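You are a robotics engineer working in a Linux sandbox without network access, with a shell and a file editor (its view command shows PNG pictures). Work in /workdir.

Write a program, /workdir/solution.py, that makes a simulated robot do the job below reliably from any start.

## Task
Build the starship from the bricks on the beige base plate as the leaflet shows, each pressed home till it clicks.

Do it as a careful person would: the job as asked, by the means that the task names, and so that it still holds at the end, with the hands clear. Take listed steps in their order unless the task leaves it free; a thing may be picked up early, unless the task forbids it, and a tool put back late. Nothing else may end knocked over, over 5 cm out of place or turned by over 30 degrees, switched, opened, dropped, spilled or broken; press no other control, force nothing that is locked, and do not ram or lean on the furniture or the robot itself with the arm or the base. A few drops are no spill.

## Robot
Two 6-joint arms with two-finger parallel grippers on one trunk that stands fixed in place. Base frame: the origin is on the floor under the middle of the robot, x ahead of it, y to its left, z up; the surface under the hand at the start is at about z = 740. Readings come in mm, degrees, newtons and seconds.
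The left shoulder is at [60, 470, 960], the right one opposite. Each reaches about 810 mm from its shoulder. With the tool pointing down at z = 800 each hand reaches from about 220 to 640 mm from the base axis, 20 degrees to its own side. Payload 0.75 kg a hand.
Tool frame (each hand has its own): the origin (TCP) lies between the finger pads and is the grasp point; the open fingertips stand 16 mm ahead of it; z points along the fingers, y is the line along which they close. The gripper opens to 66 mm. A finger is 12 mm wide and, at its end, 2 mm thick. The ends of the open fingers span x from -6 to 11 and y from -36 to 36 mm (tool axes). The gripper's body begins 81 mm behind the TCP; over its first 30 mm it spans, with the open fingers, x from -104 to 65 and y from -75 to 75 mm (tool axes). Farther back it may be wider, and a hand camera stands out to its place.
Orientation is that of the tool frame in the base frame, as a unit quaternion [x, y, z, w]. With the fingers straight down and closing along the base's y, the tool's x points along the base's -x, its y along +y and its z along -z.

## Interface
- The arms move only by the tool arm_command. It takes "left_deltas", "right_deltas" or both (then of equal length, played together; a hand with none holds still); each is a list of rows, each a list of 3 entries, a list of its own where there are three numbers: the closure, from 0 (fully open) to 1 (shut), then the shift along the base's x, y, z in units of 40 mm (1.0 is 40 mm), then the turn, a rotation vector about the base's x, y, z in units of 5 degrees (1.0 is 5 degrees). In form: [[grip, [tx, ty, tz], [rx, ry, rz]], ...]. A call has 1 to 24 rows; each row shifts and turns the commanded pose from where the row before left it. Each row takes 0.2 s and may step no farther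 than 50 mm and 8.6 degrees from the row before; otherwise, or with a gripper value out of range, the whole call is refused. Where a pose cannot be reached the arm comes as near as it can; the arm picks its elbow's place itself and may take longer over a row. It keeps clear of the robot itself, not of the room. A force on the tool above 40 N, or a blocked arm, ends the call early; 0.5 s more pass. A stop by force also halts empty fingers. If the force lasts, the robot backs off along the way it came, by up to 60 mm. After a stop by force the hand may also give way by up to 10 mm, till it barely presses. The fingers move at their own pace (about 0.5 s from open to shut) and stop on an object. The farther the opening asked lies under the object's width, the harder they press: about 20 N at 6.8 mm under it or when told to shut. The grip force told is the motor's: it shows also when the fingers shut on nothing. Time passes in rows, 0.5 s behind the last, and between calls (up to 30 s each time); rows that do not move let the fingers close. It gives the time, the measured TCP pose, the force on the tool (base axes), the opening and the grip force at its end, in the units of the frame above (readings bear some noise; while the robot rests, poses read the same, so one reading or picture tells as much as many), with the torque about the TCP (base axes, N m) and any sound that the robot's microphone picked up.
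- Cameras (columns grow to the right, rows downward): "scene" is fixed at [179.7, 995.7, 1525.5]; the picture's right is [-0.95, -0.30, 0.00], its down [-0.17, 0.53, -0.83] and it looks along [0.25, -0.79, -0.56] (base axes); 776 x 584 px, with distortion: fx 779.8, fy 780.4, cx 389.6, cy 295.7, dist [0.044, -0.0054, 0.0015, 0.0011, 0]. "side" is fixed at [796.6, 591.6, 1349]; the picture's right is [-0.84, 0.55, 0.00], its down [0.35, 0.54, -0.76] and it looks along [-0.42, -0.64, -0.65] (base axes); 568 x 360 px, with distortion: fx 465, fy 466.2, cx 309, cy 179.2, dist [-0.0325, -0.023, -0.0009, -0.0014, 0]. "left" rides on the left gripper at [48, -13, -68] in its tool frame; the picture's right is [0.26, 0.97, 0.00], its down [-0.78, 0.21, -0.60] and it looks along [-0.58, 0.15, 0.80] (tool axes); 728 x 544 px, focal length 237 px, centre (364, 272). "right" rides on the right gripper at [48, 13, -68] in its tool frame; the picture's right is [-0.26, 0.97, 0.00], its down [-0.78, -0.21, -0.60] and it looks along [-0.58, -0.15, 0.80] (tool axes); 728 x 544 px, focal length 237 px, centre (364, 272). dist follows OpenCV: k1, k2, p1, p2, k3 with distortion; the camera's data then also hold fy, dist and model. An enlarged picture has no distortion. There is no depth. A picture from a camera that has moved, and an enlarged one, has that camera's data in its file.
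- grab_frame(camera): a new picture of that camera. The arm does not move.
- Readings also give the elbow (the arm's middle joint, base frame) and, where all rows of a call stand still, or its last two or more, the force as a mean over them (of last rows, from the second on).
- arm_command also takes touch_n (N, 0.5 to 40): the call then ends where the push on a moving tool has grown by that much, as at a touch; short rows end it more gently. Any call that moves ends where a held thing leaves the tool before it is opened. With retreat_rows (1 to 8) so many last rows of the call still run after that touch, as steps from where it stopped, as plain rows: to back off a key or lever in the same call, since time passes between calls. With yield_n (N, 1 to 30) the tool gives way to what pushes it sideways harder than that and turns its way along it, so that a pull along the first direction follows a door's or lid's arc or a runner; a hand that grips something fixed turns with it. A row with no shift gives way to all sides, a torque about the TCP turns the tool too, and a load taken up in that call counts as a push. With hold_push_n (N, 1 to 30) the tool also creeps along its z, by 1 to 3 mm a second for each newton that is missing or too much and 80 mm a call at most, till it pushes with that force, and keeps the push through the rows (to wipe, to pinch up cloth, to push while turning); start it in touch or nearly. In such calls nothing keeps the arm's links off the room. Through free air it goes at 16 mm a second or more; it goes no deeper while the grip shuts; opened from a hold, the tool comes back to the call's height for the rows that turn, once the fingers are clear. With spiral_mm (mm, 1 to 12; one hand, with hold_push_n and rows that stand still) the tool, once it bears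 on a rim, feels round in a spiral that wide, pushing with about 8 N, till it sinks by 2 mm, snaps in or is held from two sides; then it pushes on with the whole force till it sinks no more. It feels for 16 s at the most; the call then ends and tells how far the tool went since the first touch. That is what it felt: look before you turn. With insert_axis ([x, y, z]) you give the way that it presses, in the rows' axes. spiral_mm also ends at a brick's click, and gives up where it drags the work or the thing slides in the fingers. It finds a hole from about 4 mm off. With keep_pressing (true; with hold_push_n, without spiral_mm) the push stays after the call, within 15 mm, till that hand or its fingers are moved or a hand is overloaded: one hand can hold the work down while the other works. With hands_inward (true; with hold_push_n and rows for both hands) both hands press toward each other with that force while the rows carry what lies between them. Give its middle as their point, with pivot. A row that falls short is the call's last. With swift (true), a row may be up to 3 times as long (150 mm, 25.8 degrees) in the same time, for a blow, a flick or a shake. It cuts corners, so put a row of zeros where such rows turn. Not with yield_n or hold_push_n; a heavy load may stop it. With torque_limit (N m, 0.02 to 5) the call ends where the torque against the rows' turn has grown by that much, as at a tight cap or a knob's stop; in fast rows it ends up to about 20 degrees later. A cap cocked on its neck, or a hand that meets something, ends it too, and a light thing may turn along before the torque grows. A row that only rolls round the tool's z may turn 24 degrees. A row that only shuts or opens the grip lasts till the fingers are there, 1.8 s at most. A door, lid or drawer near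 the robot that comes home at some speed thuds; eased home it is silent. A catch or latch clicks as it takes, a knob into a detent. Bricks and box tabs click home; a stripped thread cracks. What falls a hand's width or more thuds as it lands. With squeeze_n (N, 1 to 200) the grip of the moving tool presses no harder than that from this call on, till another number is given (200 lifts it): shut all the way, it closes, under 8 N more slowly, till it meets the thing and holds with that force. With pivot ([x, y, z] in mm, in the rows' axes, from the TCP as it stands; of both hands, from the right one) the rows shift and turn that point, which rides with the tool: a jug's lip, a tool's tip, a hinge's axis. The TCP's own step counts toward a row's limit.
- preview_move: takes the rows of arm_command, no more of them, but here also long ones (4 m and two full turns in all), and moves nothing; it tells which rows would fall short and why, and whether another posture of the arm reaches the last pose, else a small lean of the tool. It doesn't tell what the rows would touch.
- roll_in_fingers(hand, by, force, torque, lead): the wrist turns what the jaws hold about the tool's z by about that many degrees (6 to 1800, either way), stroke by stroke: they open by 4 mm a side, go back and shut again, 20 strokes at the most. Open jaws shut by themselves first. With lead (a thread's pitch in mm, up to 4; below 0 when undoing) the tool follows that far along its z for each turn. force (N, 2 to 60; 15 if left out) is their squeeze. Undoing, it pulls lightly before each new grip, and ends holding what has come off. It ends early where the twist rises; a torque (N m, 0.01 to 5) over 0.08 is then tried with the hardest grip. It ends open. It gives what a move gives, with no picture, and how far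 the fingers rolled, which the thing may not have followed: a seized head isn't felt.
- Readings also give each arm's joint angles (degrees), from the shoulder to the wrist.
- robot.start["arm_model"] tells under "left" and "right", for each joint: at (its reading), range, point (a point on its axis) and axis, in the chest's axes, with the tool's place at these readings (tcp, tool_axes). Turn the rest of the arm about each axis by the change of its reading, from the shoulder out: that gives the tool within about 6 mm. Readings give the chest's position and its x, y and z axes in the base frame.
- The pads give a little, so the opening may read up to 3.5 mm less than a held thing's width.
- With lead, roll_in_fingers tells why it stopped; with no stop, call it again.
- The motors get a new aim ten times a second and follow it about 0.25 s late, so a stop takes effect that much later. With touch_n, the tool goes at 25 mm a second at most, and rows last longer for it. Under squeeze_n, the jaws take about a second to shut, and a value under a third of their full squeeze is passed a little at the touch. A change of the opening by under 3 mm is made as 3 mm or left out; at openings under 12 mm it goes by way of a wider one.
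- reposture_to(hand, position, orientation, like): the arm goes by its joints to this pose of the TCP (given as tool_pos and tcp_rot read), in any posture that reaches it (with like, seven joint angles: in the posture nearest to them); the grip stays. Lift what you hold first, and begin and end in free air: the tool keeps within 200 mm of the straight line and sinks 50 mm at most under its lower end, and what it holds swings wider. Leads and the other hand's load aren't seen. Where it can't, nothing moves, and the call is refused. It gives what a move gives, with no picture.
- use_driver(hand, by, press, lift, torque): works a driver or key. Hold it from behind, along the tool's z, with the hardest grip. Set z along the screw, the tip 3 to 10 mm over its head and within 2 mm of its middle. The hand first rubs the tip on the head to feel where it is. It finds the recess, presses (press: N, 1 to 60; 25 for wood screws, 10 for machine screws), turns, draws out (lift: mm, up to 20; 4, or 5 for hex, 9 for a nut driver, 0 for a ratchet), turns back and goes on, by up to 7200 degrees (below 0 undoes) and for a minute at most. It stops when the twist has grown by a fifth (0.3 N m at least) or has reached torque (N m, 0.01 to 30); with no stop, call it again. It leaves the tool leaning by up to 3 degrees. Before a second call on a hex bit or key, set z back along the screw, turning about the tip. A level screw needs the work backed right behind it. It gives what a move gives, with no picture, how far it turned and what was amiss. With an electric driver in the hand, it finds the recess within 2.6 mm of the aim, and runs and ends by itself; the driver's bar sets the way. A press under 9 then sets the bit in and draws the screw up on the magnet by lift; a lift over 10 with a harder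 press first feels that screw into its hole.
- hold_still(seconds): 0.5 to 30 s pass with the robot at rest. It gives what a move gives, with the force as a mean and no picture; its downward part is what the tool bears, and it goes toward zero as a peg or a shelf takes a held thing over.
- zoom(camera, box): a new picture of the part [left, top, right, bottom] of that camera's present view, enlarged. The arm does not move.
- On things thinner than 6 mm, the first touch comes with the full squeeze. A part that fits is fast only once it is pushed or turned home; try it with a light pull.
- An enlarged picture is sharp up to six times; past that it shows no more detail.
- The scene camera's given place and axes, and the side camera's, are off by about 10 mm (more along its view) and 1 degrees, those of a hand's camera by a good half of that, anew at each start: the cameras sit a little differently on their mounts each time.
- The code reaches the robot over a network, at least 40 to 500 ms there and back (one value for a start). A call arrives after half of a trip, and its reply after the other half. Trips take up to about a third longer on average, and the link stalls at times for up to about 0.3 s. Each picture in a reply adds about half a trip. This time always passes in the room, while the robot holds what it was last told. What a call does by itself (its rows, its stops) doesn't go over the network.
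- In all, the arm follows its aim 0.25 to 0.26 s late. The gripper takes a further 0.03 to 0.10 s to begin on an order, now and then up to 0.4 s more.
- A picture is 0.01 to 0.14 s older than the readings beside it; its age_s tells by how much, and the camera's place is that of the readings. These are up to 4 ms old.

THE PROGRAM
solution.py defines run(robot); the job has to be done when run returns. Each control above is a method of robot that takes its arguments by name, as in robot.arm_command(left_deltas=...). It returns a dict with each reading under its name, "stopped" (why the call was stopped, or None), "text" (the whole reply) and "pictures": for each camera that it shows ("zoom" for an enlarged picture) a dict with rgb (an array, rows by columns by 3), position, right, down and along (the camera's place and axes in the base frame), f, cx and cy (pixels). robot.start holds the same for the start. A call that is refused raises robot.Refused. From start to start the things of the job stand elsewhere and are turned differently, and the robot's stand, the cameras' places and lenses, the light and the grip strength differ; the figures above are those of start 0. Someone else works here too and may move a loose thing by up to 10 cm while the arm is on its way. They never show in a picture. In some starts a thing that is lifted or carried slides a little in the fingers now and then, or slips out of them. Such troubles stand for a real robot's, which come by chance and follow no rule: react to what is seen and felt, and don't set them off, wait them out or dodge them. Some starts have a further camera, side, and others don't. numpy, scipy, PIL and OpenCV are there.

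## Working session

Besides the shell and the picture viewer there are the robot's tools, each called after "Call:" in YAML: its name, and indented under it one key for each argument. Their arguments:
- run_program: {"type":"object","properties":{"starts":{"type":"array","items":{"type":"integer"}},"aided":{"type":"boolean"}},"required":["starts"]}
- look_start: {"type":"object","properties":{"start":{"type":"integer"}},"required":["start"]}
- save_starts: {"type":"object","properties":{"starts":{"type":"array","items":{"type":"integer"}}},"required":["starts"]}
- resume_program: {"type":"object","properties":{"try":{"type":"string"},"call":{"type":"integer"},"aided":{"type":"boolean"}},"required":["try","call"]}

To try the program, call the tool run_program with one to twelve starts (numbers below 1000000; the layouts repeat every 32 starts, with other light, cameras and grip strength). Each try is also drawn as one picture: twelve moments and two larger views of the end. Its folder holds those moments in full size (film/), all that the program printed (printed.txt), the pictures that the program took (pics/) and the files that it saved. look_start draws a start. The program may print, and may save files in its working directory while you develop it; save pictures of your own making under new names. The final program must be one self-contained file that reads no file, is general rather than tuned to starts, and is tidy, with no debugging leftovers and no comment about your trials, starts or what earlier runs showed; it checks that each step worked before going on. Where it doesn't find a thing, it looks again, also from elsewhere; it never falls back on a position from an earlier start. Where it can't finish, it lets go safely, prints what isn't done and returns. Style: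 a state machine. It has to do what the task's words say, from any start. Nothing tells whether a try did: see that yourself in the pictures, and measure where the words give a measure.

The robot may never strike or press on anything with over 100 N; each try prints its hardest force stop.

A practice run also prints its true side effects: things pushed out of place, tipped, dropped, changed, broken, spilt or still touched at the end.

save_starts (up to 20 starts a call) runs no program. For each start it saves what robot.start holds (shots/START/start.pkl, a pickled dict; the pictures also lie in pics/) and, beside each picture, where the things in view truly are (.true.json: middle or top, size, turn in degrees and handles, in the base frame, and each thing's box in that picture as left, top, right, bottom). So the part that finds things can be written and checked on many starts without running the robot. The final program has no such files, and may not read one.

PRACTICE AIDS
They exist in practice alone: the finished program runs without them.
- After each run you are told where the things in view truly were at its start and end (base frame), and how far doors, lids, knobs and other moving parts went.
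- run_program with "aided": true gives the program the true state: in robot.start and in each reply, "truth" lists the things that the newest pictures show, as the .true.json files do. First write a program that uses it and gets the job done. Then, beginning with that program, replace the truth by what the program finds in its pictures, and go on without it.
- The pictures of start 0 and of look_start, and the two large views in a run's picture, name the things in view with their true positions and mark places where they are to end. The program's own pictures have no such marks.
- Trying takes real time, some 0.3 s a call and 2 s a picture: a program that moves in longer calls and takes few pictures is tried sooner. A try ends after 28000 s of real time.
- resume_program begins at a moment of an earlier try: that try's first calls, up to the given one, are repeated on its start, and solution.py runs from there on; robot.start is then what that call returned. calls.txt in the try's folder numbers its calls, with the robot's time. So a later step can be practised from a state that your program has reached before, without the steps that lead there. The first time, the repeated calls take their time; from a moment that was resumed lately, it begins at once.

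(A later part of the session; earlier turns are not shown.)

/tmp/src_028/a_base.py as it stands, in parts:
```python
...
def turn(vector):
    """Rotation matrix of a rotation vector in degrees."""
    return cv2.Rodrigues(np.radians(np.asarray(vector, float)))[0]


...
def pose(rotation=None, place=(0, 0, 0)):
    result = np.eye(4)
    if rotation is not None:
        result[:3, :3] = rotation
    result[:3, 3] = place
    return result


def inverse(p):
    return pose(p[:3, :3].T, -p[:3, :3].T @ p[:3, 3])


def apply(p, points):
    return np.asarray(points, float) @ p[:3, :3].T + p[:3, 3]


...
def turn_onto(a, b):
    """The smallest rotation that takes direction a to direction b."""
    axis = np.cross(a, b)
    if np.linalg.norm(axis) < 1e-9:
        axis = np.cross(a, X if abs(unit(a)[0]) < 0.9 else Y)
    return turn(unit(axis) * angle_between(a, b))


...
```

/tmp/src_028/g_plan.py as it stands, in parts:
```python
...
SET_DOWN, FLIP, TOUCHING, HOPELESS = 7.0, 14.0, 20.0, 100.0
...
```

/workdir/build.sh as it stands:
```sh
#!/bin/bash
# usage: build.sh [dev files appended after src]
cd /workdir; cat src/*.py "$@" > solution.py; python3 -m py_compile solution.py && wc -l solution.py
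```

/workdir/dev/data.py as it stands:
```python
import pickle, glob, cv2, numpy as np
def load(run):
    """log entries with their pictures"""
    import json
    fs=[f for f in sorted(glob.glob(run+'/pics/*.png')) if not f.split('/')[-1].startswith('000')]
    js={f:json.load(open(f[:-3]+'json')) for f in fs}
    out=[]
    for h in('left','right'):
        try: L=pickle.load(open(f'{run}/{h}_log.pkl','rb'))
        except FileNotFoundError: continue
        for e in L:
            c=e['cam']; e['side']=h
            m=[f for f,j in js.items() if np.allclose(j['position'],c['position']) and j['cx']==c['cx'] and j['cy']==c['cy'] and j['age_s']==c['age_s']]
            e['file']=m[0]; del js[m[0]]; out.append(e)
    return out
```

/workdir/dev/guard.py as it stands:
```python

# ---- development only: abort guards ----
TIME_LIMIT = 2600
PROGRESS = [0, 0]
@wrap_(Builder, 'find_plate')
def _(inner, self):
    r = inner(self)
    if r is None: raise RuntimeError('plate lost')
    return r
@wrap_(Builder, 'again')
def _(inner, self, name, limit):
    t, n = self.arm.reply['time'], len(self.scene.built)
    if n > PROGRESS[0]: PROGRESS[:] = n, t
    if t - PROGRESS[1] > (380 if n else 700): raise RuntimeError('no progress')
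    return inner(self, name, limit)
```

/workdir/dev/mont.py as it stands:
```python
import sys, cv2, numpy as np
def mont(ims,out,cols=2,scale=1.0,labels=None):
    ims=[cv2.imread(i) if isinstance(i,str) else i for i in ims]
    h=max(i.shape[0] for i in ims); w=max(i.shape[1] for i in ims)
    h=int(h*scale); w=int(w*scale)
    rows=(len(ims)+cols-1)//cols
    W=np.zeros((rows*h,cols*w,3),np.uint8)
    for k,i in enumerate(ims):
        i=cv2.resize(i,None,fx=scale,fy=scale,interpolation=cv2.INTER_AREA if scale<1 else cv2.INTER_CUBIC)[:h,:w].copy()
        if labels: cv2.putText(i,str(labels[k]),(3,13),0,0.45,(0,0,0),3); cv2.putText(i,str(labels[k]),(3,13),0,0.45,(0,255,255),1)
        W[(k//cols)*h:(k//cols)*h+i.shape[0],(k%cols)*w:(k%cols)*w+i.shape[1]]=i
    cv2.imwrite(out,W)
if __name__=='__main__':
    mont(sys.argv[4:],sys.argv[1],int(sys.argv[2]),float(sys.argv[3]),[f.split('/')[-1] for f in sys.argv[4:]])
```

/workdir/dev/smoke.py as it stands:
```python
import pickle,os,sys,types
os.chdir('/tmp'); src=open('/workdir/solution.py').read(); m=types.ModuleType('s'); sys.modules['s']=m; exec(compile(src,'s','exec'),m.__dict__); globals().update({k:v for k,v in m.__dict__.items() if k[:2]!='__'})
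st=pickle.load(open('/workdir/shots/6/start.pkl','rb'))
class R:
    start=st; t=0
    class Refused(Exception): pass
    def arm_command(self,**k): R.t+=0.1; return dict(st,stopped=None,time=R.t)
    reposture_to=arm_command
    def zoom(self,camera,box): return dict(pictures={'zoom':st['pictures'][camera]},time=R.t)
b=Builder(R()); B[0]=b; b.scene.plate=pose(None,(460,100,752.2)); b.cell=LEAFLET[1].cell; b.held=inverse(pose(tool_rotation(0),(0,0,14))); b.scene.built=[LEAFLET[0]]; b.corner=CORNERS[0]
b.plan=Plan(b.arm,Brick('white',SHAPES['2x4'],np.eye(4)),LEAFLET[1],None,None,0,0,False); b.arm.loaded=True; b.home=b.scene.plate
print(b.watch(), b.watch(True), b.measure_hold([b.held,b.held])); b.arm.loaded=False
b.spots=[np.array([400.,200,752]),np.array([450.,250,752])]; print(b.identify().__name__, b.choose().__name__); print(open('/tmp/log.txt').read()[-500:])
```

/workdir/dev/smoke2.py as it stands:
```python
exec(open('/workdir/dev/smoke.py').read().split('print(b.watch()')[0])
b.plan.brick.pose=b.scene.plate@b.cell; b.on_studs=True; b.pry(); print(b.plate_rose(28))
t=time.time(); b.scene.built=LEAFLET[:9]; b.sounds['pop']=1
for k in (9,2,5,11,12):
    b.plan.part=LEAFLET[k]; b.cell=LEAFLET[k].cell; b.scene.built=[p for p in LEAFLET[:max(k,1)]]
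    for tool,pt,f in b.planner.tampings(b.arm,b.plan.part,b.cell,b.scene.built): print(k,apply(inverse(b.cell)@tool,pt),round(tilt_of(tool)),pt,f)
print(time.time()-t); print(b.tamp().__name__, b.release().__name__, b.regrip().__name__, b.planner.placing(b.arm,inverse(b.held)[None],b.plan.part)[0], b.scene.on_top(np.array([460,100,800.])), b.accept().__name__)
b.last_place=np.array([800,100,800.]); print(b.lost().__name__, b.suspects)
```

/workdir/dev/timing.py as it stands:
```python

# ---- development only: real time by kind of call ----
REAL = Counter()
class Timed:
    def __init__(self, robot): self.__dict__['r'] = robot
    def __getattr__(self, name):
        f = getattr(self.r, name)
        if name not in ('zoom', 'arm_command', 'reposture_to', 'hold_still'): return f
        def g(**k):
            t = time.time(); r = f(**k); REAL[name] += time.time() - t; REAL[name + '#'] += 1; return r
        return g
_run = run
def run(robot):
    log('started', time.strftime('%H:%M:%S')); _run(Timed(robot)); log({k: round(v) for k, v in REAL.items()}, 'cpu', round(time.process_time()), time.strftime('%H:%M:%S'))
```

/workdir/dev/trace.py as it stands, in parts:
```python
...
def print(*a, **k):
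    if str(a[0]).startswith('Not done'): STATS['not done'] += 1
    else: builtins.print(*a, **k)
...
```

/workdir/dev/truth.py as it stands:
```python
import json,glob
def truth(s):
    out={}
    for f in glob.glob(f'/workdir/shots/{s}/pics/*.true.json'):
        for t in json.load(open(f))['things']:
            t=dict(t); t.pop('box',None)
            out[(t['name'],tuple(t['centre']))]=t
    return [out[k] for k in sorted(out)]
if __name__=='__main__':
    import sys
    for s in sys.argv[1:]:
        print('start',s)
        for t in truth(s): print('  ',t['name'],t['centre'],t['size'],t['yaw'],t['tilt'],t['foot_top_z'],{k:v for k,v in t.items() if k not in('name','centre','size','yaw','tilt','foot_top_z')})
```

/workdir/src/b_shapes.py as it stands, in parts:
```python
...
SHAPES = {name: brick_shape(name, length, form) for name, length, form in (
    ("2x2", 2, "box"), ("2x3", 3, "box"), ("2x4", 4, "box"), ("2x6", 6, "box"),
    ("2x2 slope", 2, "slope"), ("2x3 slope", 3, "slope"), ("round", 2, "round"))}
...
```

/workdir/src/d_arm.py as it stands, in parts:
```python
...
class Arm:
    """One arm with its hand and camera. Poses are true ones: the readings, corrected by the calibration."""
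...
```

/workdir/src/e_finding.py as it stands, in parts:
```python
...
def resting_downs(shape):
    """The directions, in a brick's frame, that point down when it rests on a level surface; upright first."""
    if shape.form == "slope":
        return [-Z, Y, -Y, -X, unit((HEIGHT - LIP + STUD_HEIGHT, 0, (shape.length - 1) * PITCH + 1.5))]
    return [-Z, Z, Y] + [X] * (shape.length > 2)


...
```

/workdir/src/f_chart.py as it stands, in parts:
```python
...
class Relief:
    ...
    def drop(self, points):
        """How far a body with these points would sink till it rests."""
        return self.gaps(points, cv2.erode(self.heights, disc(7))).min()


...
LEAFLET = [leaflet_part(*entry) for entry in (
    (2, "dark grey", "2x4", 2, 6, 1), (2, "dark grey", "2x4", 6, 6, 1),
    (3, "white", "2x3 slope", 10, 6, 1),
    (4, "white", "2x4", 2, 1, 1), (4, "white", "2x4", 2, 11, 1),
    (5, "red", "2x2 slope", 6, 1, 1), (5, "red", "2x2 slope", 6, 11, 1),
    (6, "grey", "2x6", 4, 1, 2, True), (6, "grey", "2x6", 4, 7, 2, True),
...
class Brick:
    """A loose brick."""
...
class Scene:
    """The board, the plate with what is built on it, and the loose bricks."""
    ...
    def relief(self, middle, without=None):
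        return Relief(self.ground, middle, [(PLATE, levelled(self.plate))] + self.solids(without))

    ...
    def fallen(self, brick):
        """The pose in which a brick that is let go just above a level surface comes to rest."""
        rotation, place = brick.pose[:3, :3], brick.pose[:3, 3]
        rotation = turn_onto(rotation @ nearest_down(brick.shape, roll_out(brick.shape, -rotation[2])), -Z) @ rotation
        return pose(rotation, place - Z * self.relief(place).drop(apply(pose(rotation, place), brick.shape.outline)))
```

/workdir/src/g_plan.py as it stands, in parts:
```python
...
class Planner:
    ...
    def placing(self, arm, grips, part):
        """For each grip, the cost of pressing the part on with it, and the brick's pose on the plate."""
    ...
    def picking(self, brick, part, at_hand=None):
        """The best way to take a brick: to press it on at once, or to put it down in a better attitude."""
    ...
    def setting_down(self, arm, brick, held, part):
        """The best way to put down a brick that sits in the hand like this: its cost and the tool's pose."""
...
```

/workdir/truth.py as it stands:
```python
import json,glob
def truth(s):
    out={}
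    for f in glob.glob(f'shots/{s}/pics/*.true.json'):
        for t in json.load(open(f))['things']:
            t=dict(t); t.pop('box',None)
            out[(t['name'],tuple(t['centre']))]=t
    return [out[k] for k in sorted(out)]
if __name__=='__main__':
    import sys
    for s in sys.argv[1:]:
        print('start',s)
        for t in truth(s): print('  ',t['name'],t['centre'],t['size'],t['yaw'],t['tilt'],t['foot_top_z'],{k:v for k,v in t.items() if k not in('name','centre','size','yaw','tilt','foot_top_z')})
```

```bash
cd /workdir/dev; cat > flip2.py <<'E'
from env import *
import types
start=pickle.load(open('/workdir/shots/6/start.pkl','rb'))
class R: start=start
arms=[Arm(R,s,Counter()) for s in ('left','right')]
run=sys.argv[1]; sc=Scene(); sc.board,sc.rim,sc.clutter,sc.ground,sc.board_corners=pickle.load(open(f'/workdir/runs/{run}/scene.pkl','rb'))
st=[m for m in pickle.load(open(f'/workdir/runs/{run}/pics.pkl','rb')) if m['tag']=='inspect'][0]['before']
sc.plate=st['plate']; others=[Brick(c,SHAPES[n],p) for c,n,p in st['bricks']]
pl=Planner(sc,arms); rng=np.random.default_rng(int(sys.argv[2]))
def tilt_of(T): return np.degrees(np.arctan2(-T[2, 0], -T[2, 2]))
for trial in range(14):
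    part=LEAFLET[rng.integers(19)] if trial%2 else LEAFLET[[2,5,11][trial%3]]; s=part.shape; downs=resting_downs(s); down=downs[rng.integers(1,len(downs))] if trial%2 else downs[-1]
    old=others[rng.integers(len(others))]; sc.bricks=[o for o in others if o is not old]; sc.built=[p for p in LEAFLET if p.step<part.step]
    b=Brick(part.colour,s,pose(turn(Z*rng.uniform(0,360))@turn_onto(down,-Z),old.pose[:3,3]+Z*10)); b.pose=sc.fallen(b); sc.bricks.append(b)
    line='%s %s at %s:'%(s.name,down.round(1),b.pose[:2,3].round()); t=time.time()
    for k in range(6):
        p=pl.picking(b,part)
        if p.cost==np.inf: line+=' INF'; break
        line+=' | %s%.0f%s T%d'%(p.arm.side[0],p.cost,'!'*int(p.cramped),tilt_of(b.pose@p.askew))
        sc.bricks.remove(b); held=inverse(p.held); c=pl.placing(p.arm,p.held[None],part)[0][0]; p.arm.opening=15
        c2,T=pl.setting_down(p.arm,b,held,part)
        if not(c>SET_DOWN and c>c2): line+=' place %.0f'%c; break
        b.pose=T@held; fall=sc.relief(T[:3,3]).drop(apply(b.pose,s.extremes)); b.pose=sc.fallen(b); b.moves+=1; sc.bricks.append(b)
        line+=' >%.0f T%d h%.0f %s'%(c2,tilt_of(T),fall,(-b.pose[2,:3]).round(1))
    print(line,'%.1fs'%(time.time()-t))
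E
python3 flip2.py 030_start41 1 & python3 flip2.py 030_start47 2 > /tmp/o2; wait; cat /tmp/o2
```

```text
2x3 slope [0.4 0.  0.9] at [508.  14.]: | l39 T30 >39 T20 h0 [ 0.4 -0.   0.9] | r35 T-34 >40 T65 h26 [-0. -0. -1.] | r1 T0 place 1 2.6s
2x3 [0. 0. 1.] at [ 284. -163.]: | r30 T-35 >31 T45 h-0 [-0. -1. -0.] | r20 T-24 >20 T29 h0 [ 0.  0. -1.] | r0 T0 place 0 2.8s
2x2 slope [0.6 0.  0.8] at [ 417. -284.]: | r26 T-35 >31 T59 h22 [-0. -0. -1.] | r1 T0 place 0 1.7s
2x2 slope [-0. -1. -0.] at [ 449. -484.]: | r34 T19 >30 T-35 h0 [-1.  0. -0.] | r18 T-25 >21 T25 h0 [-0.  0. -1.] | r1 T0 place 0 2.7s
2x2 slope [0.6 0.  0.8] at [533.  70.]: | l40 T24 >38 T20 h0 [ 0.6 -0.   0.8] | r30 T-35 >35 T59 h22 [-0. -0. -1.] | r1 T0 place 0 2.4s
2x2 [0. 1. 0.] at [671. 201.]: | l35 T40 >27 T-5 h0 [0. 1. 0.] | r22 T20 >23 T-35 h0 [ 0. -0. -1.] | r3 T0 place 3 3.1s
2x3 slope [0.4 0.  0.9] at [ 449. -484.]: | r35 T0 >37 T0 h-0 [ 0.4 -0.   0.9] | r40 T-29 >46 T65 h34 [-0.  0. -1.] | r1 T0 place 1 2.6s
2x2 slope [0. 1. 0.] at [ 370. -452.]: | r37 T10 >36 T-40 h4 [-1.  0. -0.] | r21 T14 >20 T-35 h0 [ 0.  0. -1.] | r0 T0 place 0 3.0s
2x2 slope [0.6 0.  0.8] at [401. -35.]: | r28 T-35 >30 T59 h22 [-0. -0. -1.] | r0 T0 place 0 1.8s
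2x3 slope [0.4 0.  0.9] at [ 552. -311.]: | r31 T-34 >36 T65 h26 [-0. -0. -1.] | r1 T0 place 1 1.4s
2x2 slope [0.6 0.  0.8] at [ 334. -248.]: | r79! T-35 >31 T59 h22 [-0. -0. -1.] | r1 T0 place 0 1.4s
2x4 [0. 1. 0.] at [572.  18.]: | l35 T40 >28 T20 h0 [0. 1. 0.] | l23 T-10 >26 T50 h6 [-0. -0. -1.] | r1 T0 place 0 2.9s
2x3 slope [0.4 0.  0.9] at [671. 201.]: | l58 T35 >39 T14 h0 [0.4 0.  0.9] | r34 T-34 >40 T65 h26 [-0. -0. -1.] | r1 T0 place 1 2.2s
2x3 slope [-0. -1. -0.] at [419.  65.]: | l32 T29 >30 T-35 h0 [-1. -0. -0.] | l18 T19 >21 T-20 h0 [ 0. -0. -1.] | r0 T0 place 0 3.0s
2x3 slope [0.4 0.  0.9] at [340. -64.]: | l41 T-34 >43 T59 h18 [ 0. -0. -1.] | r9 T19 place 7 2.0s
2x4 [0. 1. 0.] at [340. -64.]: | l16 T25 >16 T-35 h0 [ 0.  0. -1.] | r1 T0 place 1 2.0s
2x2 slope [0.6 0.  0.8] at [450. 194.]: | l31 T-35 >37 T55 h14 [-0. -0. -1.] | r7 T20 place 6 1.6s
2x2 slope [0.6 0.  0.8] at [ 385. -396.]: | r30 T-35 >37 T59 h22 [-0. -0. -1.] | r7 T20 place 6 1.8s
2x2 slope [0.6 0.  0.8] at [544. 145.]: | l38 T-35 >39 T55 h14 [-0. -0. -1.] | r10 T20 place 8 1.5s
2x2 slope [-0. -1. -0.] at [544. 145.]: | l44 T-25 >37 T29 h0 [-1. -0. -0.] | r26 T20 >29 T-29 h0 [-0. -0. -1.] | r11 T20 place 8 2.4s
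2x3 slope [0.4 0.  0.9] at [297. 151.]: | l41 T5 >44 T10 h0 [0.4 0.  0.9] | r40 T-34 >48 T65 h26 [ 0.  0. -1.] | r9 T19 place 7 2.5s
2x6 [1. 0. 0.] at [438. 160.]: | l16 T-25 >16 T25 h0 [ 0.  0. -1.] | r2 T5 place 2 2.1s
2x2 slope [0.6 0.  0.8] at [ 501. -249.]: | r32 T-35 >37 T59 h22 [-0. -0. -1.] | r7 T20 place 6 1.9s
2x3 slope [-0. -1. -0.] at [431. 127.]: | l33 T-35 >30 T29 h0 [-1. -0. -0.] | r20 T20 >22 T-20 h0 [-0. -0. -1.] | r2 T5 place 2 3.3s
2x2 slope [0.6 0.  0.8] at [450. 194.]: | l34 T-35 >39 T55 h14 [-0. -0. -1.] | r10 T20 place 8 1.7s
2x2 slope [-1. -0. -0.] at [ 447. -391.]: | r16 T-25 >18 T25 h0 [-0.  0. -1.] | r3 T5 place 2 1.7s
2x3 slope [0.4 0.  0.9] at [306.  -1.]: | r37 T-34 >44 T59 h18 [ 0. -0. -1.] | r9 T19 place 7 1.4s
2x2 slope [0. 1. 0.] at [438. 160.]: | l32 T-25 >30 T29 h0 [-1.  0.  0.] | r22 T0 >28 T50 h6 [-0. -0. -1.] | r3 T5 place 2 2.3s
```

```bash
cd /workdir; sed -i 's/def arm_command(self,\*\*k): R.t+=0.1; return dict(st,stopped=None,time=R.t)/def arm_command(self,**k): R.t+=0.1; return dict(st,stopped=None,time=R.t,text="")/' dev/smoke.py; ./build.sh dev/snap.py dev/trace.py dev/guard.py dev/timing.py; python3 dev/smoke.py | tail -5; python3 dev/smoke2.py | tail -3; cp -r src /tmp/src_032
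```

```text
2610 solution.py
[7]    id 7 [400. 200. 752.] none 11.5s
[8]      travel miss [ 119.2  149.6 -126.9   -4.   -12.   -29.2] joints [52. 19. 80. -0. 82. 52.]
[9]    id 9 [450. 250. 752.] none 0.9s
[9] CHOOSE t=0 built 1, loose 0 drift [0. 0. 0.]

0.2321007251739502
verify verify set_down [8.2] [460.  100.  778.6] choose
survey [array([800. , 100. , 754.5])]
```

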